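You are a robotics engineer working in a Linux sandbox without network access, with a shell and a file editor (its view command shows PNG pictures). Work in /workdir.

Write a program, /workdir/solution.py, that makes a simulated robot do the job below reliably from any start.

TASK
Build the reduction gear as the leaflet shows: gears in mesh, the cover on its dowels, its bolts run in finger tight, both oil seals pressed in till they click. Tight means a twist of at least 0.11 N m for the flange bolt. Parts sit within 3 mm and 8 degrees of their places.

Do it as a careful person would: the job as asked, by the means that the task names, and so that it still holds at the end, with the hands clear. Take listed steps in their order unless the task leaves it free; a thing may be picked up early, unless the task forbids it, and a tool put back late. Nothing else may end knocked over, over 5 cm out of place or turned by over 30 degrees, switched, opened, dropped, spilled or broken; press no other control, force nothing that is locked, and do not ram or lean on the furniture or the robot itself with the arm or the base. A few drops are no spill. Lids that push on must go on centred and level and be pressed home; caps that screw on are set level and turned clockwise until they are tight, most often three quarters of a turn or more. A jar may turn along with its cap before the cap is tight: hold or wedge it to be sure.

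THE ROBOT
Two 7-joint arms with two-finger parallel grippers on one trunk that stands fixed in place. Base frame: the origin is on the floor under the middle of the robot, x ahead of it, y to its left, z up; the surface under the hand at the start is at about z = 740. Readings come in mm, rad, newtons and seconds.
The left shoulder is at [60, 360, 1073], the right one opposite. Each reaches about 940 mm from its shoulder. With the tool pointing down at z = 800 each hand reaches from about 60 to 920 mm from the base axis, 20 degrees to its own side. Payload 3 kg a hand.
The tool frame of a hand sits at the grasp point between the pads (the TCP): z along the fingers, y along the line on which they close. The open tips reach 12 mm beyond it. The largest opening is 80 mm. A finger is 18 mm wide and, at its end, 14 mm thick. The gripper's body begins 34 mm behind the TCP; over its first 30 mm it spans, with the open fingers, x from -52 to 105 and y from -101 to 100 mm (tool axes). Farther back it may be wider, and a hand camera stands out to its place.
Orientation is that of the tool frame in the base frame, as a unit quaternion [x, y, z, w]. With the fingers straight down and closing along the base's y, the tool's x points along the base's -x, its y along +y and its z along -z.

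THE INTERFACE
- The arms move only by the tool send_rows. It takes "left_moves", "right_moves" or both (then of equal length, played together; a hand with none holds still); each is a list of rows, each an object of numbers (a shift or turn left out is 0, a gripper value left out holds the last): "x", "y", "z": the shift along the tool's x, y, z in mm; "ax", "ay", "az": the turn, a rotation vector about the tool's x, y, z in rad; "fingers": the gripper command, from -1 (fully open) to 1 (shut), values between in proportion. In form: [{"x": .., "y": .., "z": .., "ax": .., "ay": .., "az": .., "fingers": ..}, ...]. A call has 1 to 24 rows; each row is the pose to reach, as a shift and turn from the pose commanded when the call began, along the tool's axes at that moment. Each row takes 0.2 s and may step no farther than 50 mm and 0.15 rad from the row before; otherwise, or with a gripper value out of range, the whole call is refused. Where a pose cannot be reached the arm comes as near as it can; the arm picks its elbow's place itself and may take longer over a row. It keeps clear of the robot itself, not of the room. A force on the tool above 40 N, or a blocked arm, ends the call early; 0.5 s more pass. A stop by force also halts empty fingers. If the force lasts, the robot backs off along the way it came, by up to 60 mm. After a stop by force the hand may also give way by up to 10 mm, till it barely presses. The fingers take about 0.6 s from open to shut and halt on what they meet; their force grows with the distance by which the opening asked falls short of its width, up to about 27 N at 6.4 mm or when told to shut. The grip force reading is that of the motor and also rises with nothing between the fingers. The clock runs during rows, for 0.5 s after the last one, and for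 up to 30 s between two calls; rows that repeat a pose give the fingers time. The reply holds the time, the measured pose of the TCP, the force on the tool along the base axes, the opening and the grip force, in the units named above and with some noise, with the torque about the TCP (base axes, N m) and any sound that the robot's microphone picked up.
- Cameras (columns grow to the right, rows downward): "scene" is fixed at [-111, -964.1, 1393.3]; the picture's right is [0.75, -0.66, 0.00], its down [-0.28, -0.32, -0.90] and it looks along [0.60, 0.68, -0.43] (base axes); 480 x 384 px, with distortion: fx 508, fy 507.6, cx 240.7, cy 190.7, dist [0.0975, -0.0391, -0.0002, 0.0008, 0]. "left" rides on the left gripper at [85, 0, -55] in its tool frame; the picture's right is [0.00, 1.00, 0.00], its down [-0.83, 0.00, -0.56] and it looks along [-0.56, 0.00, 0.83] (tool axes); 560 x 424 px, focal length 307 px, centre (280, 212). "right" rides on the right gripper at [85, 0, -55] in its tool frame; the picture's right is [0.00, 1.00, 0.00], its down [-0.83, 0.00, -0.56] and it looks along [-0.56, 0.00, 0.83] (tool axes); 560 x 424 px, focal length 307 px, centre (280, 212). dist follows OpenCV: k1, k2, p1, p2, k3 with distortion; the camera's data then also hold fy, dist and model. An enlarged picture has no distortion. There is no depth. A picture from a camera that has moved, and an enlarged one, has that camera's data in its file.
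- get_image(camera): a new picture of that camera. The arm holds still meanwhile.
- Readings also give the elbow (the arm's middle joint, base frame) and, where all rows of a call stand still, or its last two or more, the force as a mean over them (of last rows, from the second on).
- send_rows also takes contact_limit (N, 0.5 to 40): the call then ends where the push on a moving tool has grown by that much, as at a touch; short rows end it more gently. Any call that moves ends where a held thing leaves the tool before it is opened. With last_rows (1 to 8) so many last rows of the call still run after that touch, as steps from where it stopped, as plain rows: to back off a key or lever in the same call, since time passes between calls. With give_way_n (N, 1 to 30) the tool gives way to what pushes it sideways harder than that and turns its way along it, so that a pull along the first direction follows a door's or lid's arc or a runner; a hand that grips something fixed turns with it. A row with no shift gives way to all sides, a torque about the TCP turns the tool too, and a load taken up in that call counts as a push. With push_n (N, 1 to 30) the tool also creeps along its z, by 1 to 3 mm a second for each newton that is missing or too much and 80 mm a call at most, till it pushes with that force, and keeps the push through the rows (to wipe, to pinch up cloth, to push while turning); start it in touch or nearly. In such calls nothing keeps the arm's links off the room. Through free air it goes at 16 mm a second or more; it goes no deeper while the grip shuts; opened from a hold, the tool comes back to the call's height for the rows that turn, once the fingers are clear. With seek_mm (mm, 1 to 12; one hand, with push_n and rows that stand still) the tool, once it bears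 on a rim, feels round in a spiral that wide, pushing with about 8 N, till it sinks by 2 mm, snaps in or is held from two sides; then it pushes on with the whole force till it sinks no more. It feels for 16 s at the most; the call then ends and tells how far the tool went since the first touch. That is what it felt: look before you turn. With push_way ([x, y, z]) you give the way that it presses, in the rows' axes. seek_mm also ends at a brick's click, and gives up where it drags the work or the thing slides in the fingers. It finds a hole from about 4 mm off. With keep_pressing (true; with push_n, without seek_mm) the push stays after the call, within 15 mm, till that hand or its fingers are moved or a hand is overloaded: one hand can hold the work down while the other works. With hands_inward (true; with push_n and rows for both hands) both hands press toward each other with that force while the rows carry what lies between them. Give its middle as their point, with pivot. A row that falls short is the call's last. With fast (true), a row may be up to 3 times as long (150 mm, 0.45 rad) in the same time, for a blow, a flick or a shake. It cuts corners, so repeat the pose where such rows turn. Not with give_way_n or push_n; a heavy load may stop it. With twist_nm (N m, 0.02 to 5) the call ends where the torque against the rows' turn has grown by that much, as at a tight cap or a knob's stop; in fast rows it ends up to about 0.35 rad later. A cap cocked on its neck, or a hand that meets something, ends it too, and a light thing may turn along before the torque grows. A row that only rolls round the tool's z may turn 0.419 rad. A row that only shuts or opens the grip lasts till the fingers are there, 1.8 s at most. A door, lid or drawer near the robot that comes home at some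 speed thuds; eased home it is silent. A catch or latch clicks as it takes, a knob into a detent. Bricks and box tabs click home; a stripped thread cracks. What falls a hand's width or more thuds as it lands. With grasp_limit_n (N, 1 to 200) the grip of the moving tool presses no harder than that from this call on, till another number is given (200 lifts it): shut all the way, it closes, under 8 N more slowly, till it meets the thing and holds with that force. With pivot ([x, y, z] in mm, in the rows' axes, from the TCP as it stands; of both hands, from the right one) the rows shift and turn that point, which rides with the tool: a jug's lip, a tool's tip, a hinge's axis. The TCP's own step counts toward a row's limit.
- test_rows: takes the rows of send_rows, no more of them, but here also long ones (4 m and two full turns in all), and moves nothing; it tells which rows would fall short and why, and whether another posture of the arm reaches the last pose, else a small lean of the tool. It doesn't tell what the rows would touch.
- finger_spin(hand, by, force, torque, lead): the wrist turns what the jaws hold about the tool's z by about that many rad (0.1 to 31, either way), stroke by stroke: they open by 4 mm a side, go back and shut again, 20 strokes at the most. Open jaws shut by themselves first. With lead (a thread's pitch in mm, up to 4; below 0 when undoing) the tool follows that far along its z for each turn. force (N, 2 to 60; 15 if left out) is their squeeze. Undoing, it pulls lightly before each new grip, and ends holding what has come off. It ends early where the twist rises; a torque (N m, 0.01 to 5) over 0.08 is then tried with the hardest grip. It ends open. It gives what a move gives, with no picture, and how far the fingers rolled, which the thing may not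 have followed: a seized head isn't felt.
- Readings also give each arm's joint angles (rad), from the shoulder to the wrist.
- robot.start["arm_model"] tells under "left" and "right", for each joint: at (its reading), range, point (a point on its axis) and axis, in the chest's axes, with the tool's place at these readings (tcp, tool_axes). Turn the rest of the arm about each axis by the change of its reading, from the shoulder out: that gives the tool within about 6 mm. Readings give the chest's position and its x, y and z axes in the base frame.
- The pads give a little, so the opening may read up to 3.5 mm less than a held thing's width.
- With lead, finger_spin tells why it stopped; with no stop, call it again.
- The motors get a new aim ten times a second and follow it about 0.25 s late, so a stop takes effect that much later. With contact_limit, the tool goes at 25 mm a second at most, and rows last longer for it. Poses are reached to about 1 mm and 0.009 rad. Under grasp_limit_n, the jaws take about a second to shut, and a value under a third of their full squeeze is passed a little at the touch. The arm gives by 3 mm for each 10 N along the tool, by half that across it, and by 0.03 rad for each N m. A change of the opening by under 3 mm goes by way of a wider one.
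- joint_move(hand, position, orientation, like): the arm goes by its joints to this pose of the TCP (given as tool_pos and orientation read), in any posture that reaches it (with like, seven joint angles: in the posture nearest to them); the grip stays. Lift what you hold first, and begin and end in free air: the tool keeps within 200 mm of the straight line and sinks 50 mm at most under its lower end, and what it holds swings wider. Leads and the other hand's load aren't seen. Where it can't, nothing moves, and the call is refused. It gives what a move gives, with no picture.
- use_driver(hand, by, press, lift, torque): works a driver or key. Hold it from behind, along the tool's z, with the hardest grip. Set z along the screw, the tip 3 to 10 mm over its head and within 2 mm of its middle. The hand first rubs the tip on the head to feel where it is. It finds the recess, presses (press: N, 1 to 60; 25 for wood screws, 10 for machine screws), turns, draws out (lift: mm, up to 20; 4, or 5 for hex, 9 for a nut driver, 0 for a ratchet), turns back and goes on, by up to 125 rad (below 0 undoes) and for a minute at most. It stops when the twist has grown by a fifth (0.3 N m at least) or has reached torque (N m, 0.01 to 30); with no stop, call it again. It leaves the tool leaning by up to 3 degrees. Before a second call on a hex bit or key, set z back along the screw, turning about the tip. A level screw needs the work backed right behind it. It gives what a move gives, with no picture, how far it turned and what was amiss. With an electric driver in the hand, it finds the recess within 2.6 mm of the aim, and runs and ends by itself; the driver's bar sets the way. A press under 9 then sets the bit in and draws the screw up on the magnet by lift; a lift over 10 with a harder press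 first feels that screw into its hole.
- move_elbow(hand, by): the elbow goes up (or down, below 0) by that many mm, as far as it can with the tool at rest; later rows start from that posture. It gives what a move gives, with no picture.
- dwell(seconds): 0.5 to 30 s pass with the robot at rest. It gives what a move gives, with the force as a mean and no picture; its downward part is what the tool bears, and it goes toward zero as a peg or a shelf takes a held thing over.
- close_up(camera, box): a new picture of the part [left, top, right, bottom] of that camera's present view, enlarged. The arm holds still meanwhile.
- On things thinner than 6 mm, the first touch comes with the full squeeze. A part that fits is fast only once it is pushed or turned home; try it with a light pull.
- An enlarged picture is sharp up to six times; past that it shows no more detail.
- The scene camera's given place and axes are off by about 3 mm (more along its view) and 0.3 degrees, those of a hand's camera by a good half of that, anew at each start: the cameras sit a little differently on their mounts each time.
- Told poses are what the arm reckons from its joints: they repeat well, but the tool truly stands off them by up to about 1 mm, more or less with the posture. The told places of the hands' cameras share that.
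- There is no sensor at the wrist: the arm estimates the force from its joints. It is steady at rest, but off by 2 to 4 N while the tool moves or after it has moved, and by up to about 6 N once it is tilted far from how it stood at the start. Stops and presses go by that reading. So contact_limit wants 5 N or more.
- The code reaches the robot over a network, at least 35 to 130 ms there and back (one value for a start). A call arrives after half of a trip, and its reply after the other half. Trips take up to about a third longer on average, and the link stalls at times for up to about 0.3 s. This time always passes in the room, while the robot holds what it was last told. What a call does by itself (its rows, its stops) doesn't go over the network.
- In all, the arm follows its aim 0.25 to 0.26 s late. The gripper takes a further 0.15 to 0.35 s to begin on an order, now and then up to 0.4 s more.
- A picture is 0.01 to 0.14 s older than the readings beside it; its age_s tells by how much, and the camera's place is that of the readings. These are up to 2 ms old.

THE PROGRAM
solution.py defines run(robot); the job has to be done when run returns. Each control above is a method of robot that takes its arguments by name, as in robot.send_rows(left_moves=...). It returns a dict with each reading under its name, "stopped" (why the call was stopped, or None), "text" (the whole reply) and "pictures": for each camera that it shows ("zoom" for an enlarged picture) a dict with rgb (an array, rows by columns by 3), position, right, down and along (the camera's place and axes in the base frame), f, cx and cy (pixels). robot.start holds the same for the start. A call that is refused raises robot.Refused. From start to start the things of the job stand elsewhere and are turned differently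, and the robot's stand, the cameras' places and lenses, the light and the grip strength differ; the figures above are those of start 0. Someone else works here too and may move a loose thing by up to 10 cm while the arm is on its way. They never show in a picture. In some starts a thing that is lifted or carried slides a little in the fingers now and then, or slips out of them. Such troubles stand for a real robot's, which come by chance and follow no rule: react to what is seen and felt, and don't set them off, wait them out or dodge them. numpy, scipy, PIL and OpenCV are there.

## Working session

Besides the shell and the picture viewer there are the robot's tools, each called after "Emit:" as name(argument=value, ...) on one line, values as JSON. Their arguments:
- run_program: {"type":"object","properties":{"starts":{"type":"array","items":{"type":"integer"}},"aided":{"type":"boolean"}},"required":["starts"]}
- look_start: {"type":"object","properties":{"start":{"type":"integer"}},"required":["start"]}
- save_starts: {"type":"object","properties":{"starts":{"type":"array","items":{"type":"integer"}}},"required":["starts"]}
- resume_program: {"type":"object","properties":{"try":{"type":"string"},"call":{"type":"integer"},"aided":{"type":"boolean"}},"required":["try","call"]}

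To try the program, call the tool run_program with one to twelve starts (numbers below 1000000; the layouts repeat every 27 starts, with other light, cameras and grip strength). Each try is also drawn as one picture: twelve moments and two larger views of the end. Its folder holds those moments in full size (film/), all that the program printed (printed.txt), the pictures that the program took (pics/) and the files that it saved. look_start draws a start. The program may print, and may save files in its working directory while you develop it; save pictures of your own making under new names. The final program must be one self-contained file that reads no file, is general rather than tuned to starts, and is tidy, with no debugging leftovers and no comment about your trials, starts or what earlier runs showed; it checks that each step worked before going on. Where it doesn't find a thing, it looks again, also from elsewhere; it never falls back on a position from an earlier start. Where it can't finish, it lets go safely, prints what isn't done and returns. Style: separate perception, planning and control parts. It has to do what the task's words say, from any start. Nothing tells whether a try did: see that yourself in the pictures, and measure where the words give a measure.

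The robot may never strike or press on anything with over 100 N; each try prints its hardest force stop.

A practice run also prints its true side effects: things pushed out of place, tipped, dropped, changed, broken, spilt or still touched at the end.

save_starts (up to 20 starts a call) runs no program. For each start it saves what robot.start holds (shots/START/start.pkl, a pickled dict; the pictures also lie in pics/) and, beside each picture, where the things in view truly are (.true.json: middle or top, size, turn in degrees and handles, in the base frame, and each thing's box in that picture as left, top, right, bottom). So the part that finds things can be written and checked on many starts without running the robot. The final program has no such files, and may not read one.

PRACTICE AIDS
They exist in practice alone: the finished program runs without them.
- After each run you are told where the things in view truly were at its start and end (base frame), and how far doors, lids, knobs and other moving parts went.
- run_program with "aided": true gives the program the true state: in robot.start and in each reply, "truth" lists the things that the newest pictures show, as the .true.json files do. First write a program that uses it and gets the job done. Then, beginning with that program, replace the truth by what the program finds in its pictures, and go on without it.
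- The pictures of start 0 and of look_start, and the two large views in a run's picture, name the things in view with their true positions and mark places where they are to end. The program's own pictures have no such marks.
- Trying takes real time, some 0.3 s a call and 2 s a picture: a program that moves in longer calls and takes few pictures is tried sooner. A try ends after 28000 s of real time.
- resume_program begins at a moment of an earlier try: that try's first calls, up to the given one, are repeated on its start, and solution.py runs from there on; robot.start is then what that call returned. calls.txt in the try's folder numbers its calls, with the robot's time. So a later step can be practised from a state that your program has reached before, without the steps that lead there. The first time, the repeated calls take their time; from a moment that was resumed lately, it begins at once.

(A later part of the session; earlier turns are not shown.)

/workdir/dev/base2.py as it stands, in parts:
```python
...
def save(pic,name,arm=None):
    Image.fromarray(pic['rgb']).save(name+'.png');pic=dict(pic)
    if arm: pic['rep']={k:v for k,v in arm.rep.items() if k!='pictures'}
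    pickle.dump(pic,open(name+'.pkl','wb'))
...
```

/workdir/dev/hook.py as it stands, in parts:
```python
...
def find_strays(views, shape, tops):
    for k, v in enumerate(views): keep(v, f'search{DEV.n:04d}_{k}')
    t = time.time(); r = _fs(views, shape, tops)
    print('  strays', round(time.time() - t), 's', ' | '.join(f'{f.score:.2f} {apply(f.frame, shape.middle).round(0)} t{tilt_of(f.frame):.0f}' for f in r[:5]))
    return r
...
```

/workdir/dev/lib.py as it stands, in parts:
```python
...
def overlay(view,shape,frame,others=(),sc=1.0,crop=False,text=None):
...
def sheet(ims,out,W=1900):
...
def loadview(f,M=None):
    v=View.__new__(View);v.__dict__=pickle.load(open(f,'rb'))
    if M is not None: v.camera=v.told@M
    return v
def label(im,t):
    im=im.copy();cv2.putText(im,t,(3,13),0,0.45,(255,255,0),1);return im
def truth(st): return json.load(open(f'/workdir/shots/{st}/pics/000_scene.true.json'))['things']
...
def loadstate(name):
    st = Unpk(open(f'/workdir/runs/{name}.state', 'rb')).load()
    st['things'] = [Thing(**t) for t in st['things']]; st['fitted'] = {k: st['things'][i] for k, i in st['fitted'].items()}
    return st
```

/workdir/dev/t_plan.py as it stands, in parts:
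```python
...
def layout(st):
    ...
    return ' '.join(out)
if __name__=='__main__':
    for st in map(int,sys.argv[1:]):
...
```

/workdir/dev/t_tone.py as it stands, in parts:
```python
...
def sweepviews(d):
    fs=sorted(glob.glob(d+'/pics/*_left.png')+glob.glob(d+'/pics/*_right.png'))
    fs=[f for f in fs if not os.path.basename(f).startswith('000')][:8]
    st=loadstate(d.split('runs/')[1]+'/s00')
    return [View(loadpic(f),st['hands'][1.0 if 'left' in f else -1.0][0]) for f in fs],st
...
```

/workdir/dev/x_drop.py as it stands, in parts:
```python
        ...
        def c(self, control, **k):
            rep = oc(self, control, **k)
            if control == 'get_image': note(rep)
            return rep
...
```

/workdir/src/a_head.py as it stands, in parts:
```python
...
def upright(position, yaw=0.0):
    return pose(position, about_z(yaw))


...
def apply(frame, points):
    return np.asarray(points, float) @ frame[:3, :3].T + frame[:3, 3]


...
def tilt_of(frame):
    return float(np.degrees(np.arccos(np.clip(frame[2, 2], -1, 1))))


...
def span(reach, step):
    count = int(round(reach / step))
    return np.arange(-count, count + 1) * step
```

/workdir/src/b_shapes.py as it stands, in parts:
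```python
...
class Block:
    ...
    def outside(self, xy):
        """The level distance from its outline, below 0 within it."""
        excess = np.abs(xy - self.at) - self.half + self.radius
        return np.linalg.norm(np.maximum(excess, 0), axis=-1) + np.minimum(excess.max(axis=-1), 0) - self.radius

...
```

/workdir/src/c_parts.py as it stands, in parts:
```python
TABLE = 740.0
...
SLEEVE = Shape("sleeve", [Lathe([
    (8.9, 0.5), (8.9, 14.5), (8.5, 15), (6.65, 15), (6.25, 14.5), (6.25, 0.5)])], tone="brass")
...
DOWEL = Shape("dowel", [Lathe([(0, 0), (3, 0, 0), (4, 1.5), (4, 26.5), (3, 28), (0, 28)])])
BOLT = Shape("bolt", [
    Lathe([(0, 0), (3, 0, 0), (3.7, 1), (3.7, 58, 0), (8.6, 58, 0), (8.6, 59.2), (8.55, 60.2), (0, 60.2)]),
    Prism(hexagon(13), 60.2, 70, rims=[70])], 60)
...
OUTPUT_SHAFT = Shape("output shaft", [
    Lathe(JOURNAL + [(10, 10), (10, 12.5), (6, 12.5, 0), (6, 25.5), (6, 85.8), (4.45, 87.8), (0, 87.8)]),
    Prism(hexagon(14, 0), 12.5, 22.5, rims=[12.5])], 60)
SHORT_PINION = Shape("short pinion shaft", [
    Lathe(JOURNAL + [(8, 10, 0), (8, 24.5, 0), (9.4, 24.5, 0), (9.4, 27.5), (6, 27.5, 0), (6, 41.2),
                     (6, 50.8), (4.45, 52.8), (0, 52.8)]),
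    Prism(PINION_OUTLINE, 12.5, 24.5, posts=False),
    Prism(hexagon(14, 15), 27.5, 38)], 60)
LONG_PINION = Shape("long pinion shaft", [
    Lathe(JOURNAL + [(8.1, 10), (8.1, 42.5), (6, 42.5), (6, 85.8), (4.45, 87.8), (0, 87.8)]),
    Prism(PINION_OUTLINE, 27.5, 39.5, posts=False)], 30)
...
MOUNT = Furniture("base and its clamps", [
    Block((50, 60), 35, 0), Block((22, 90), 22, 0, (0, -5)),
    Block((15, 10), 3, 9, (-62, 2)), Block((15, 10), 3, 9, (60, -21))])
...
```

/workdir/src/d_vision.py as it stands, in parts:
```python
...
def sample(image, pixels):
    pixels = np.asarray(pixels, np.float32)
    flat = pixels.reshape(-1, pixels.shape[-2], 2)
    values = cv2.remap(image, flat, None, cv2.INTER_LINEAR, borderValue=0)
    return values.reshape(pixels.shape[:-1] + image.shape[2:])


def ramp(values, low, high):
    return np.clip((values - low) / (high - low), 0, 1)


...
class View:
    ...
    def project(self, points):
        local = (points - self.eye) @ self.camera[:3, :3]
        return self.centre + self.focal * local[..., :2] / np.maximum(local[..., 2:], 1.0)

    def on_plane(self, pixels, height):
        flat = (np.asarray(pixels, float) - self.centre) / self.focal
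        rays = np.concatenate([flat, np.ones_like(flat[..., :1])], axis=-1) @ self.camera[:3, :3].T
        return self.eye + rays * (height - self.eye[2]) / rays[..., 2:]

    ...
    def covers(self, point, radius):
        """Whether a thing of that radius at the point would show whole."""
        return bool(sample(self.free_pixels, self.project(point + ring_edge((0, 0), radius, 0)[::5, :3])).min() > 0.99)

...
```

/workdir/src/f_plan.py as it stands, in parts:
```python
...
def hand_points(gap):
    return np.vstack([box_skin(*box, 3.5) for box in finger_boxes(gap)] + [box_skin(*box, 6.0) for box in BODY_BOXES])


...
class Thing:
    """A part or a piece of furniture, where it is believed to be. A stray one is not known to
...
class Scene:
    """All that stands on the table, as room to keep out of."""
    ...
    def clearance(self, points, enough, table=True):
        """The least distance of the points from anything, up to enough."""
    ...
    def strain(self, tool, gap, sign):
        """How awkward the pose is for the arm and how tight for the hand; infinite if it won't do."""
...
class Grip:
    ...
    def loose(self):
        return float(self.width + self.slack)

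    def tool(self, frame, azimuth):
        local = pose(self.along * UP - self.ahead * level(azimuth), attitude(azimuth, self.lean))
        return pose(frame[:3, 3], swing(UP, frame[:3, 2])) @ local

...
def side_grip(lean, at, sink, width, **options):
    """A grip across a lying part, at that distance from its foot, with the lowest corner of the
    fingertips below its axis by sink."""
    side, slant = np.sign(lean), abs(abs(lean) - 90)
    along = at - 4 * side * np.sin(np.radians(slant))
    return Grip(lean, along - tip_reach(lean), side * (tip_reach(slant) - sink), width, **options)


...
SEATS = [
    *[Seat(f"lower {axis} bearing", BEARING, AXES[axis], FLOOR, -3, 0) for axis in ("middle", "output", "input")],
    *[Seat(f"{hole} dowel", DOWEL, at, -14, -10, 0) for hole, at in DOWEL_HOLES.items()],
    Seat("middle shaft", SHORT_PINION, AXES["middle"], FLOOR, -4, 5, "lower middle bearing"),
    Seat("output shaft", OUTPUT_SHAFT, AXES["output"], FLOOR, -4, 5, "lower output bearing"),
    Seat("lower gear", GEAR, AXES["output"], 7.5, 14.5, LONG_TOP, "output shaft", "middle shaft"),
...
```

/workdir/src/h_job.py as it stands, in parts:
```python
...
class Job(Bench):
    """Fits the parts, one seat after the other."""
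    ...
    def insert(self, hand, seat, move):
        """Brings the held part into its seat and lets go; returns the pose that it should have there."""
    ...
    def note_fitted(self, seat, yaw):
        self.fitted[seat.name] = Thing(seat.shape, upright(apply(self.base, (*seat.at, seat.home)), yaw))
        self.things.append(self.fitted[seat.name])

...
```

View /workdir/dev/a.png

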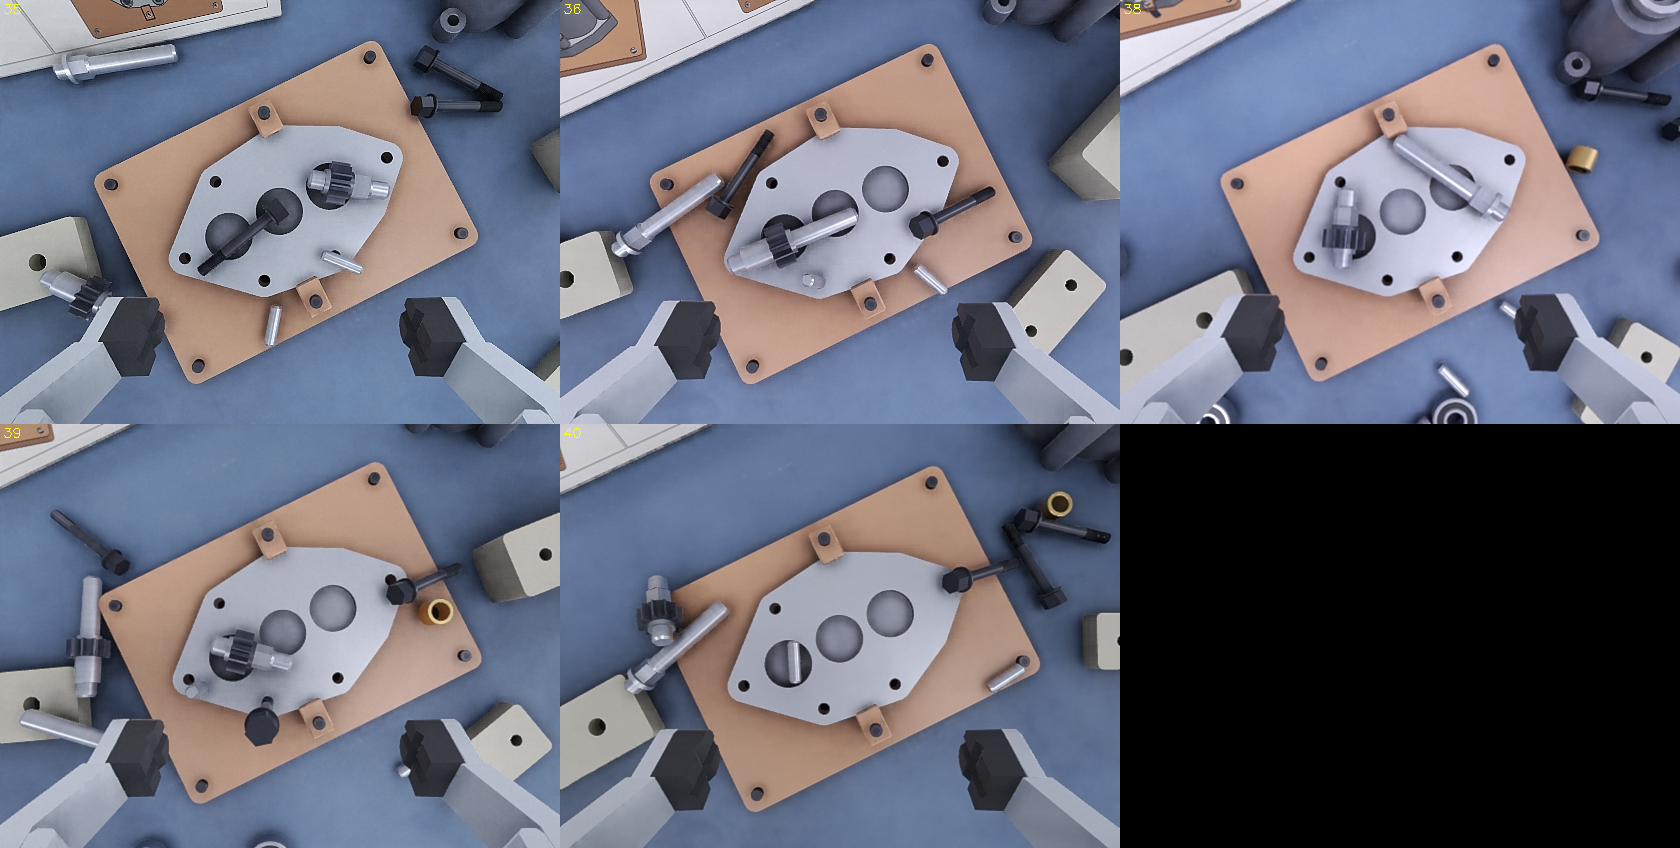

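```bash
cd /workdir/dev; cat > /tmp/d2.py <<'E'
import sys;sys.path.insert(0,'/workdir/dev')
from t_plan import *
def state(i,st=0):
    B,things=layout(st);job=Job.__new__(Job);job.things=things;job.base=B;job.fitted={}
    for s in SEATS[:i]:
        job.things.remove(job.loose(s.shape)[0]);job.note_fitted(s,0)
    return job
if __name__=='__main__':
  for i in (15,16,17):
    job=state(i);seat=SEATS[i]
    for lean in (-40,-32,-25):
      for early in (25,32,38):
        g=side_grip(lean,at=46,sink=6,width=7.4,slack=14,early=early)
        end=upright(apply(job.base,(*seat.at,seat.release+early)))
        sc=Scene(job.things+[Thing(BOLT,end)]);out=[]
        for sign in (1,-1):
            r=[(sc.strain(g.tool(end,a),g.loose+2,sign),a) for a in span(180,8)]
            ok=[a for s,a in r if s<60]
            s,a=min(r);out.append(f'{s:.0f}@{a:.0f} n{len(ok)} room {max(sc.clearance(apply(g.tool(end,a),hand_points(g.loose+2)),7) for a in span(180,8)):.1f}')
        print(seat.name,lean,early,out)
E
python /tmp/d2.py; head -c 900 ../runs/028_start35/truth.json
```

```text
right bolt -40 25 ['inf@-176 n0 room 3.1', '19@-80 n14 room 3.1']
right bolt -40 32 ['28@128 n4 room 3.1', '19@-80 n14 room 3.1']
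right bolt -40 38 ['28@128 n6 room 3.1', '19@-80 n14 room 3.1']
right bolt -32 25 ['34@128 n1 room 3.1', '19@-80 n14 room 3.1']
right bolt -32 32 ['27@120 n6 room 3.1', '19@-72 n14 room 3.1']
right bolt -32 38 ['26@112 n8 room 3.1', '18@-72 n15 room 3.1']
right bolt -25 25 ['27@120 n4 room 3.1', '18@-72 n15 room 3.1']
right bolt -25 32 ['27@120 n7 room 3.1', '18@-72 n15 room 3.1']
right bolt -25 38 ['27@112 n8 room 3.1', '18@-72 n15 room 3.1']
near bolt -40 25 ['25@128 n8 room 3.1', '24@-120 n8 room 3.1']
near bolt -40 32 ['21@96 n12 room 3.1', '21@-96 n10 room 3.1']
near bolt -40 38 ['20@88 n15 room 3.1', '21@-96 n10 room 3.1']
near bolt -32 25 ['24@120 n9 room 3.1', '24@-120 n10 room 3.1']
near bolt -32 32 ['21@96 n13 room 3.1', '21@-96 n11 room 3.1']
near bolt -32 38 ['18@64 n16 room 3.1', '21@-96 n11 room 3.1']
near bolt -25 25 ['24@120 n10 room 3.1', '21@-96 n11 room 3.1']
near bolt -25 32 ['21@96 n14 room 3.1', '21@-96 n11 room 3.1']
near bolt -25 38 ['18@64 n17 room 3.1', '19@-72 n14 room 3.1']
far bolt -40 25 ['inf@-176 n0 room 3.1', 'inf@-176 n0 room 3.1']
far bolt -40 32 ['27@144 n6 room 3.1', '46@-160 n1 room 3.1']
far bolt -40 38 ['21@96 n12 room 3.1', '29@-152 n5 room 3.1']
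far bolt -32 25 ['27@144 n5 room 3.1', '36@-168 n2 room 3.1']
far bolt -32 32 ['25@136 n7 room 3.1', '30@-160 n4 room 3.1']
far bolt -32 38 ['23@96 n11 room 3.1', '27@-144 n7 room 3.1']
far bolt -25 25 ['25@136 n7 room 3.1', '32@-168 n4 room 3.1']
far bolt -25 32 ['24@128 n8 room 3.1', '29@-152 n4 room 3.1']
far bolt -25 38 ['23@120 n11 room 3.1', '27@-144 n9 room 3.1']
[{"name": "shaft bearing", "centre": [637.0, 181.0, 745.0], "size": [32.0, 32.0, 10.0], "yaw": -93.0, "tilt": 0, "foot_top_z": [740.0, 750.0]}, {"name": "shaft bearing", "centre": [624.0, 115.0, 745.0], "size": [32.0, 32.0, 10.0], "yaw": -72.0, "tilt": 0, "foot_top_z": [740.0, 750.0]}, {"name": "shaft bearing", "centre": [579.0, 235.0, 745.0], "size": [32.0, 32.0, 10.0], "yaw": -105.0, "tilt": 0, "foot_top_z": [740.0, 750.0]}, {"name": "shaft bearing", "centre": [731.0, 243.0, 745.0], "size": [32.0, 32.0, 10.0], "yaw": -97.0, "tilt": 0, "foot_top_z": [740.0, 750.0]}, {"name": "shaft bearing", "centre": [670.0, 336.0, 745.0], "size": [32.0, 32.0, 10.0], "yaw": -126.0, "tilt": 0, "foot_top_z": [740.0, 750.0]}, {"name": "shaft bearing", "centre": [754.0, 175.0, 745.0], "size": [32.0, 32.0, 10.0], "yaw": -53.0, "tilt": 0, "foot_top_z": [740.0, 750.0]}, {"name": "long pinion shaft", "centre":
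```

```bash
cd /workdir/dev; cat > t_stray.py <<'E'
from lib import *
import time
NAME={'long pinion shaft':LONG_PINION,'short pinion shaft':SHORT_PINION,'output shaft':OUTPUT_SHAFT,'dowel pin':DOWEL,'flange bolt':BOLT,'spacer sleeve':SLEEVE}
def case(run):
    st=loadstate(f'{run}/dropped');T=json.load(open(f'/workdir/runs/{run}/truth.json'))
    V={s:[loadview(f'/workdir/runs/{run}/sweep{s}_{k}.pkl') for k in range(5)] for s in ('left','right')}
    return st,T,V
if __name__=='__main__':
  for run in sys.argv[1:]:
    st,T,V=case(run);sc=Scene(st['things'])
    for name,shape in NAME.items():
        side='left' if 'shaft' in name else 'right'
        t=time.time();F=find_strays(V[side],shape,sc.onto_tops);t=time.time()-t
        tr=[x for x in T if x['name']==name];out=[]
        for x in tr:
            d=[np.linalg.norm(apply(f.frame,shape.middle)-x['centre']) for f in F];k=next((i for i,e in enumerate(d) if e<15),None)
            out.append(f"{x['centre']} t{x['tilt']}: "+('MISS' if k is None else f'#{k} {F[k].score:.2f} d{d[k]:.0f} t{tilt_of(F[k].frame):.0f}'))
        print(run[-2:],name,f'{t:.0f}s',' | '.join(out),'top',[round(f.score,2) for f in F[:4]],flush=True)
E
(python t_stray.py 028_start35 028_start36 028_start38 > /tmp/p1.txt 2>&1 & python t_stray.py 028_start39 028_start40 > /tmp/p2.txt 2>&1; wait); cat /tmp/p1.txt /tmp/p2.txt
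```

```text
35 long pinion shaft 26s [786.0, 135.0, 760.0] t95: #0 0.31 d3 t90 top [0.31, 0.24, 0.23, 0.22]
35 short pinion shaft 25s [785.0, -48.0, 773.0] t93: #0 0.36 d3 t86 top [0.36, 0.35, 0.32, 0.32]
35 output shaft 26s [944.0, 58.0, 748.0] t93: #1 0.54 d4 t93 top [0.59, 0.54, 0.43, 0.42]
35 dowel pin 19s [721.0, 40.0, 754.0] t90: MISS | [741.0, -22.0, 768.0] t90: #14 0.21 d10 t13 top [0.55, 0.52, 0.51, 0.48]
35 flange bolt 31s [785.0, 31.0, 768.0] t90: #7 0.43 d2 t87 | [801.0, -153.0, 750.0] t79: #8 0.41 d4 t86 top [0.54, 0.53, 0.53, 0.51]
35 spacer sleeve 8s [654.0, -403.0, 747.0] t0: #0 0.86 d2 t6 top [0.86, 0.61, 0.6, 0.58]
36 long pinion shaft 32s [786.0, 31.0, 772.0] t98: #0 0.36 d1 t93 top [0.36, 0.26, 0.25, 0.25]
36 short pinion shaft 25s [871.0, 218.0, 752.0] t106: #1 0.31 d4 t90 top [0.34, 0.31, 0.3, 0.3]
36 output shaft 34s [840.0, 106.0, 756.0] t90: #0 0.58 d2 t93 top [0.58, 0.43, 0.39, 0.37]
36 dowel pin 24s [756.0, 31.0, 773.0] t20: #2 0.47 d2 t6 | [719.0, -40.0, 754.0] t90: #0 0.62 d1 t88 top [0.62, 0.5, 0.47, 0.44]
36 flange bolt 38s [845.0, 46.0, 757.0] t85: #0 0.52 d2 t83 top [0.52, 0.5, 0.47, 0.45]
36 spacer sleeve 8s [763.0, -209.0, 781.0] t180: #3 0.54 d1 t3 top [0.64, 0.59, 0.58, 0.54]
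38 long pinion shaft 37s [632.0, 90.0, 753.0] t99: #0 0.47 d9 t91 top [0.47, 0.33, 0.32, 0.26]
38 short pinion shaft 24s [797.0, 39.0, 772.0] t95: #0 0.34 d3 t94 top [0.34, 0.33, 0.31, 0.3]
38 output shaft 27s [796.0, -38.0, 772.0] t93: #1 0.44 d6 t96 top [0.49, 0.44, 0.42, 0.42]
38 dowel pin 21s [663.0, 21.0, 744.0] t90: #0 0.62 d1 t83 | [684.0, -42.0, 744.0] t90: #2 0.58 d1 t84 top [0.62, 0.6, 0.58, 0.58]
38 flange bolt 34s [752.0, -239.0, 747.0] t85: #0 0.71 d1 t86 top [0.71, 0.44, 0.44, 0.42]
38 spacer sleeve 5s [767.0, -136.0, 749.0] t90: #7 0.54 d1 t90 top [0.62, 0.61, 0.61, 0.6]
39 long pinion shaft 31s [851.0, 126.0, 752.0] t99: #0 0.47 d1 t97 top [0.47, 0.27, 0.26, 0.25]
39 short pinion shaft 23s [786.0, 24.0, 773.0] t95: #0 0.42 d1 t95 top [0.42, 0.33, 0.31, 0.3]
39 output shaft 30s [784.0, 153.0, 757.0] t77: #2 0.46 d5 t85 top [0.5, 0.46, 0.46, 0.43]
39 dowel pin 19s [781.0, 65.0, 778.0] t0: MISS | [661.0, -45.0, 744.0] t90: #1 0.63 d1 t93 top [0.66, 0.63, 0.63, 0.59]
39 flange bolt 33s [778.0, -107.0, 761.0] t65: #8 0.43 d10 t81 top [0.62, 0.52, 0.52, 0.48]
39 spacer sleeve 5s [756.0, -103.0, 757.0] t0: #0 0.65 d5 t1 top [0.65, 0.64, 0.6, 0.59]
40 long pinion shaft 30s [637.0, 120.0, 753.0] t99: #0 0.47 d10 t94 top [0.47, 0.33, 0.33, 0.3]
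40 short pinion shaft 27s [863.0, 101.0, 761.0] t113: #11 0.20 d14 t6 top [0.4, 0.4, 0.33, 0.31]
40 output shaft 32s [835.0, 104.0, 756.0] t90: #0 0.52 d1 t92 top [0.52, 0.46, 0.46, 0.44]
40 dowel pin 23s [789.0, 34.0, 763.0] t90: #0 0.66 d1 t89 | [714.0, -93.0, 754.0] t90: MISS top [0.66, 0.65, 0.59, 0.56]
40 flange bolt 40s [787.0, -110.0, 760.0] t64: #5 0.45 d8 t76 top [0.66, 0.53, 0.46, 0.46]
40 spacer sleeve 7s [807.0, -184.0, 747.0] t0: #0 0.71 d1 t1 top [0.71, 0.64, 0.58, 0.57]
```

```bash
cd /workdir/dev; cat > /tmp/d3.py <<'E'
import sys;sys.path.insert(0,'/workdir/dev')
from t_stray import *
run=sys.argv[1];st,T,V=case(run);sc=Scene(st['things']);ims=[]
for name in sys.argv[2:]:
    shape=NAME[name];side='left' if 'shaft' in name else 'right'
    F=find_strays(V[side],shape,sc.onto_tops)
    for f in F[:10]:
        m=apply(f.frame,shape.middle)
        vs=[v for v in V[side] if v.covers(m,10)]
        if not vs: continue
        v=vs[-1];im=overlay(v,shape,f.frame,sc=2.0);u=(v.project(m)*2).astype(int);u=np.clip(u,90,np.array(im.shape[1::-1])-90)
        ims.append(label(im[u[1]-90:u[1]+90,u[0]-90:u[0]+90],f'{f.score:.2f} {m.round()} n{len(vs)}'))
sheet(ims,'/workdir/dev/'+('a' if '35' in run else 'b')+'.png',1800)
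E
python /tmp/d3.py 028_start35 'dowel pin' 'flange bolt' 'short pinion shaft' & python /tmp/d3.py 028_start40 'dowel pin' 'flange bolt' 'spacer sleeve'; wait; python -c "
from PIL import Image
a,b=Image.open('a.png'),Image.open('b.png');c=Image.new('RGB',(max(a.width,b.width),a.height+b.height));c.paste(a);c.paste(b,(0,a.height));c.save('a.png')"
```

```text
(no output)
```

View /workdir/dev/a.png

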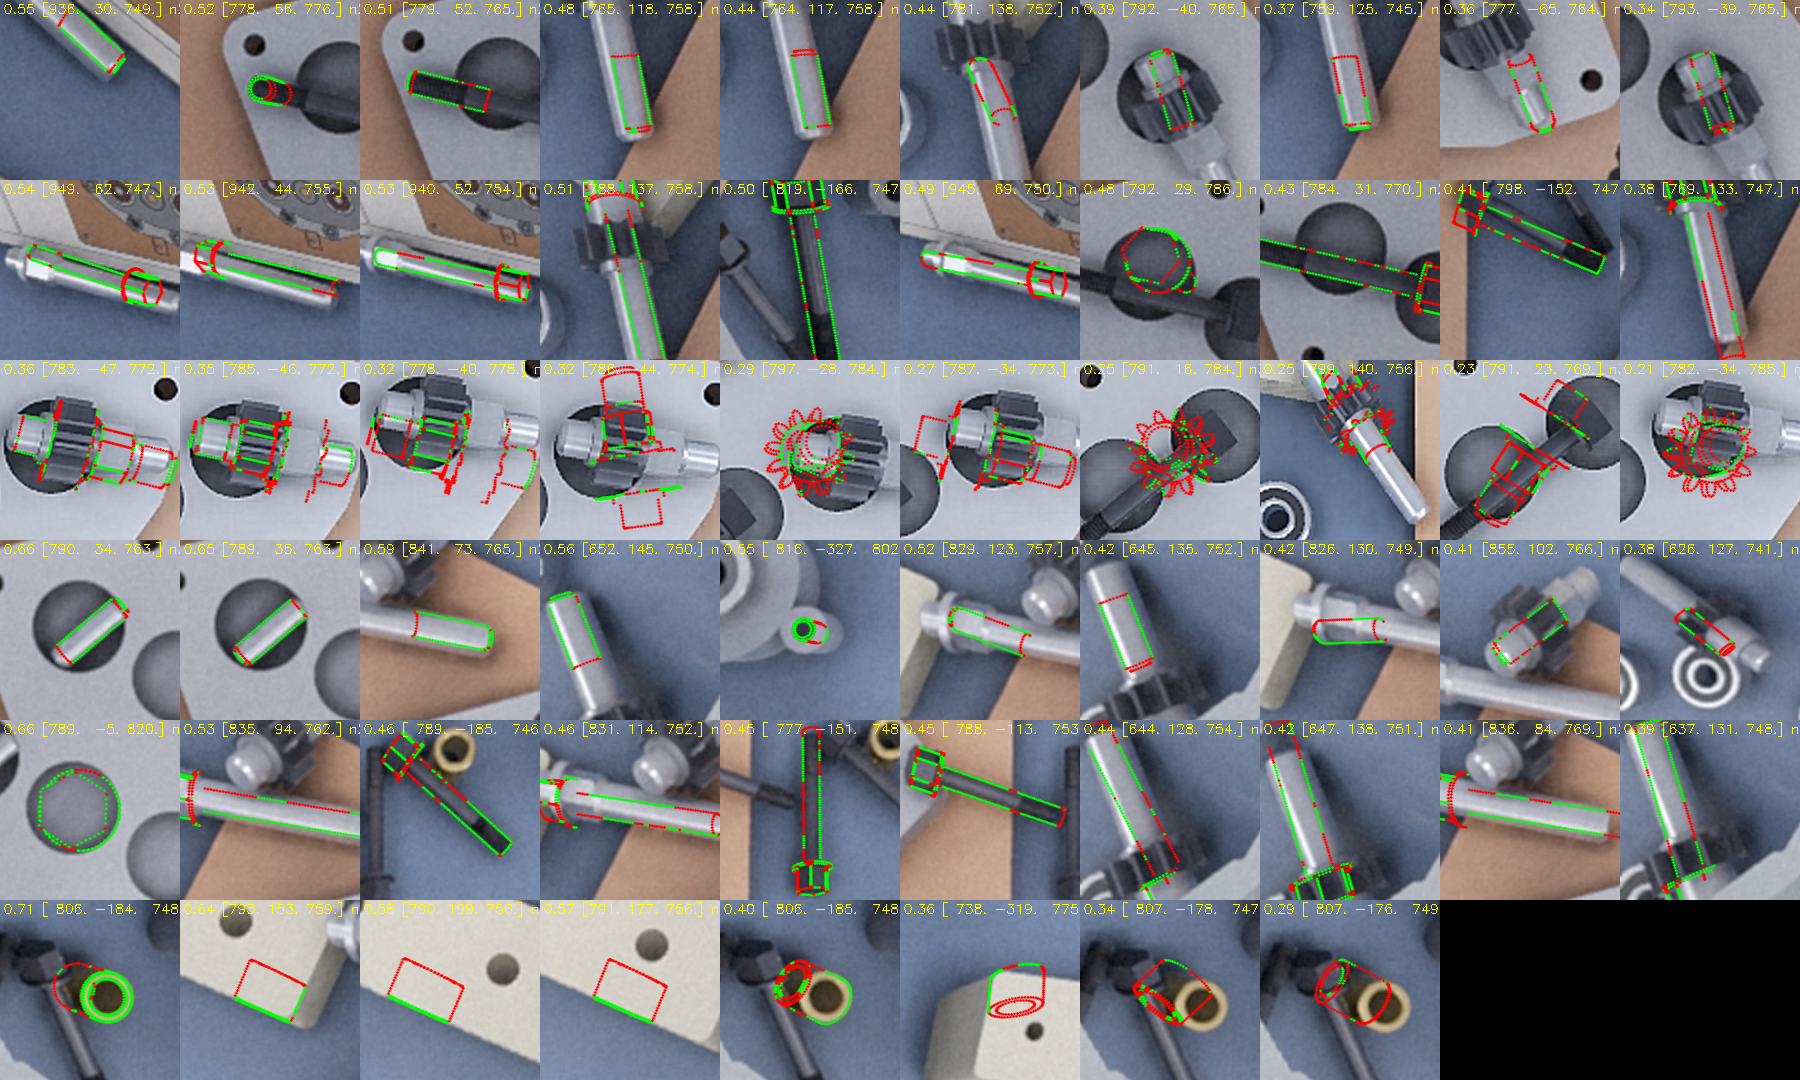

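```bash
cd /workdir/dev; cat > /tmp/d4.py <<'E'
import sys;sys.path.insert(0,'/workdir/dev')
from t_stray import *
st,T,V=case('028_start38');ims=[]
for side,sign,h in (('left',1,0),('left',1,-13.5)):
    v=V[side][4];B=st['hands'][sign][1];S=4
    xs=np.arange(110,-110,-1/S);ys=np.arange(115,-125,-1/S)
    P=np.stack(np.meshgrid(xs,ys,[h],indexing='ij'),-1)[:,:,0]
    im=sample(v.rgb,v.project(apply(B,P))).copy()
    for k in range(-120,121,20):
        cv2.line(im,(0,(110-k)*S),(im.shape[1],(110-k)*S),(0,120,0),1);cv2.putText(im,str(k),(2,(110-k)*S),0,.4,(255,255,0))
        cv2.line(im,((115-k)*S,0),((115-k)*S,im.shape[0]),(0,120,0),1);cv2.putText(im,str(k),((115-k)*S,12),0,.4,(255,255,0))
    for b in MOUNT.blocks: im[np.abs(b.outside(P[...,:2]))<.15]=(255,0,0)
    ims.append(im)
sheet(ims,'/workdir/dev/a.png',2000)
E
python /tmp/d4.py
```

```text
(no output)
```

View /workdir/dev/a.png

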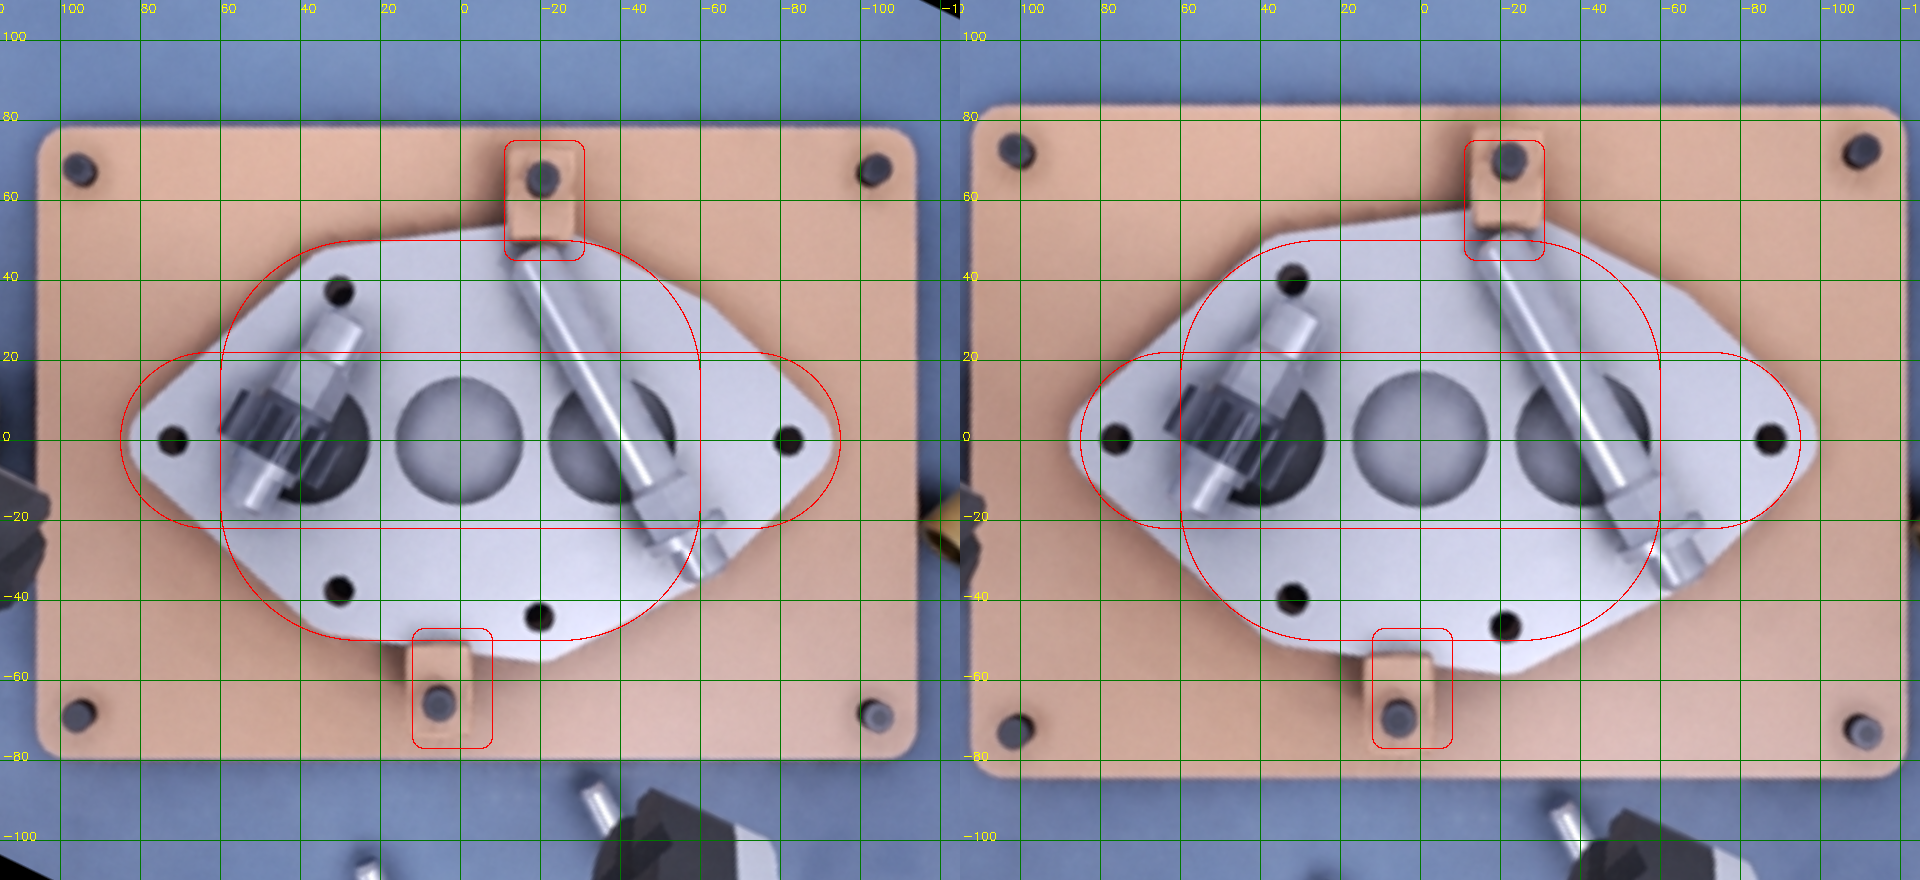

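```bash
cd /workdir/dev; sed -n 1,14p t_tone.py; cat > /tmp/d5.py <<'E'
import sys;sys.path.insert(0,'/workdir/dev')
from t_stray import *
from t_tone import sweepviews
def logs(v): return np.log(cv2.GaussianBlur(v.rgb.astype(np.float32), (0, 0), 0.9) + 15)
def changes(view, before):
    pixels = np.stack(np.meshgrid(*map(np.arange, view.size)), axis=-1)
    there = before.project(view.on_plane(pixels, TABLE + 15))
    now, then = logs(view), sample(logs(before), there)
    seen = view.free_pixels * sample(before.free_pixels, there) > 0.99
    then += np.median((now - then)[seen], axis=0)
    near = np.ones((3, 3))
    excess = np.maximum(now - cv2.dilate(then, near), cv2.erode(then, near) - now).max(axis=2)
    return ramp(excess, 0.06, 0.16) * seen
ims=[]
for run in ('028_start35','028_start40'):
    st,T,V=case(run);S=sweepviews('/workdir/runs/'+run)
    for side,sign,k in (('left',1,2),('right',-1,2),('right',-1,3)):
        v=V[side][k];b=min(S,key=lambda s:np.linalg.norm(s.told[:3,3]-v.told[:3,3]));b.camera=b.told@st['hands'][sign][0]
        print(v.eye-b.eye)
        c=changes(v,b);t=v.tones
        m=np.stack([c*(1-t['table'])*(1-t['cream'])*(1-t['copper']),c*(1-t['table']),c],-1)
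        ims+= [v.rgb,(m*255).astype(np.uint8)]
sheet(ims,'/workdir/dev/a.png',2300)
E
python /tmp/d5.py
```

```text
from lib import *
def sweepviews(d):
    fs=sorted(glob.glob(d+'/pics/*_left.png')+glob.glob(d+'/pics/*_right.png'))
    fs=[f for f in fs if not os.path.basename(f).startswith('000')][:8]
    st=loadstate(d.split('runs/')[1]+'/s00')
    return [View(loadpic(f),st['hands'][1.0 if 'left' in f else -1.0][0]) for f in fs],st
def warm(v):
    red, green, blue = np.moveaxis(np.log(cv2.GaussianBlur(v.rgb.astype(np.float32), (0, 0), 0.7) + 5), -1, 0)
    warmth, tint = red - blue, green - (red + blue) / 2
    bare = warmth < np.percentile(warmth, 10) + 0.08
    return warmth - np.median(warmth[bare]), tint - np.median(tint[bare]), green-np.median(green[bare]), np.median(v.rgb[bare],axis=0)
if __name__=='__main__':
  ims=[]
  for n in range(27,35):Traceback (most recent call last):
  File "/tmp/d5.py", line 18, in <module>
    v=V[side][k];b=min(S,key=lambda s:np.linalg.norm(s.told[:3,3]-v.told[:3,3]));b.camera=b.told@st['hands'][sign][0]
                   ~~~^^^^^^^^^^^^^^^^^^^^^^^^^^^^^^^^^^^^^^^^^^^^^^^^^^^^^^^^^^
  File "/tmp/d5.py", line 18, in <lambda>
    v=V[side][k];b=min(S,key=lambda s:np.linalg.norm(s.told[:3,3]-v.told[:3,3]));b.camera=b.told@st['hands'][sign][0]
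                                                     ^^^^^^
AttributeError: 'list' object has no attribute 'told'
```

```bash
cd /workdir/dev; sed -i "s#S=sweepviews('/workdir/runs/'+run)#S=sweepviews('/workdir/runs/'+run)[0]#" /tmp/d5.py; python /tmp/d5.py
```

```text
[-0.8   0.91 -0.8 ]
[-1.   -0.1   1.19]
[-0.2  0.2 -0.2]
[-0.2  0.7  0.6]
[ 1.61 -1.   -0.69]
[0.09 0.3  1.6 ]
```

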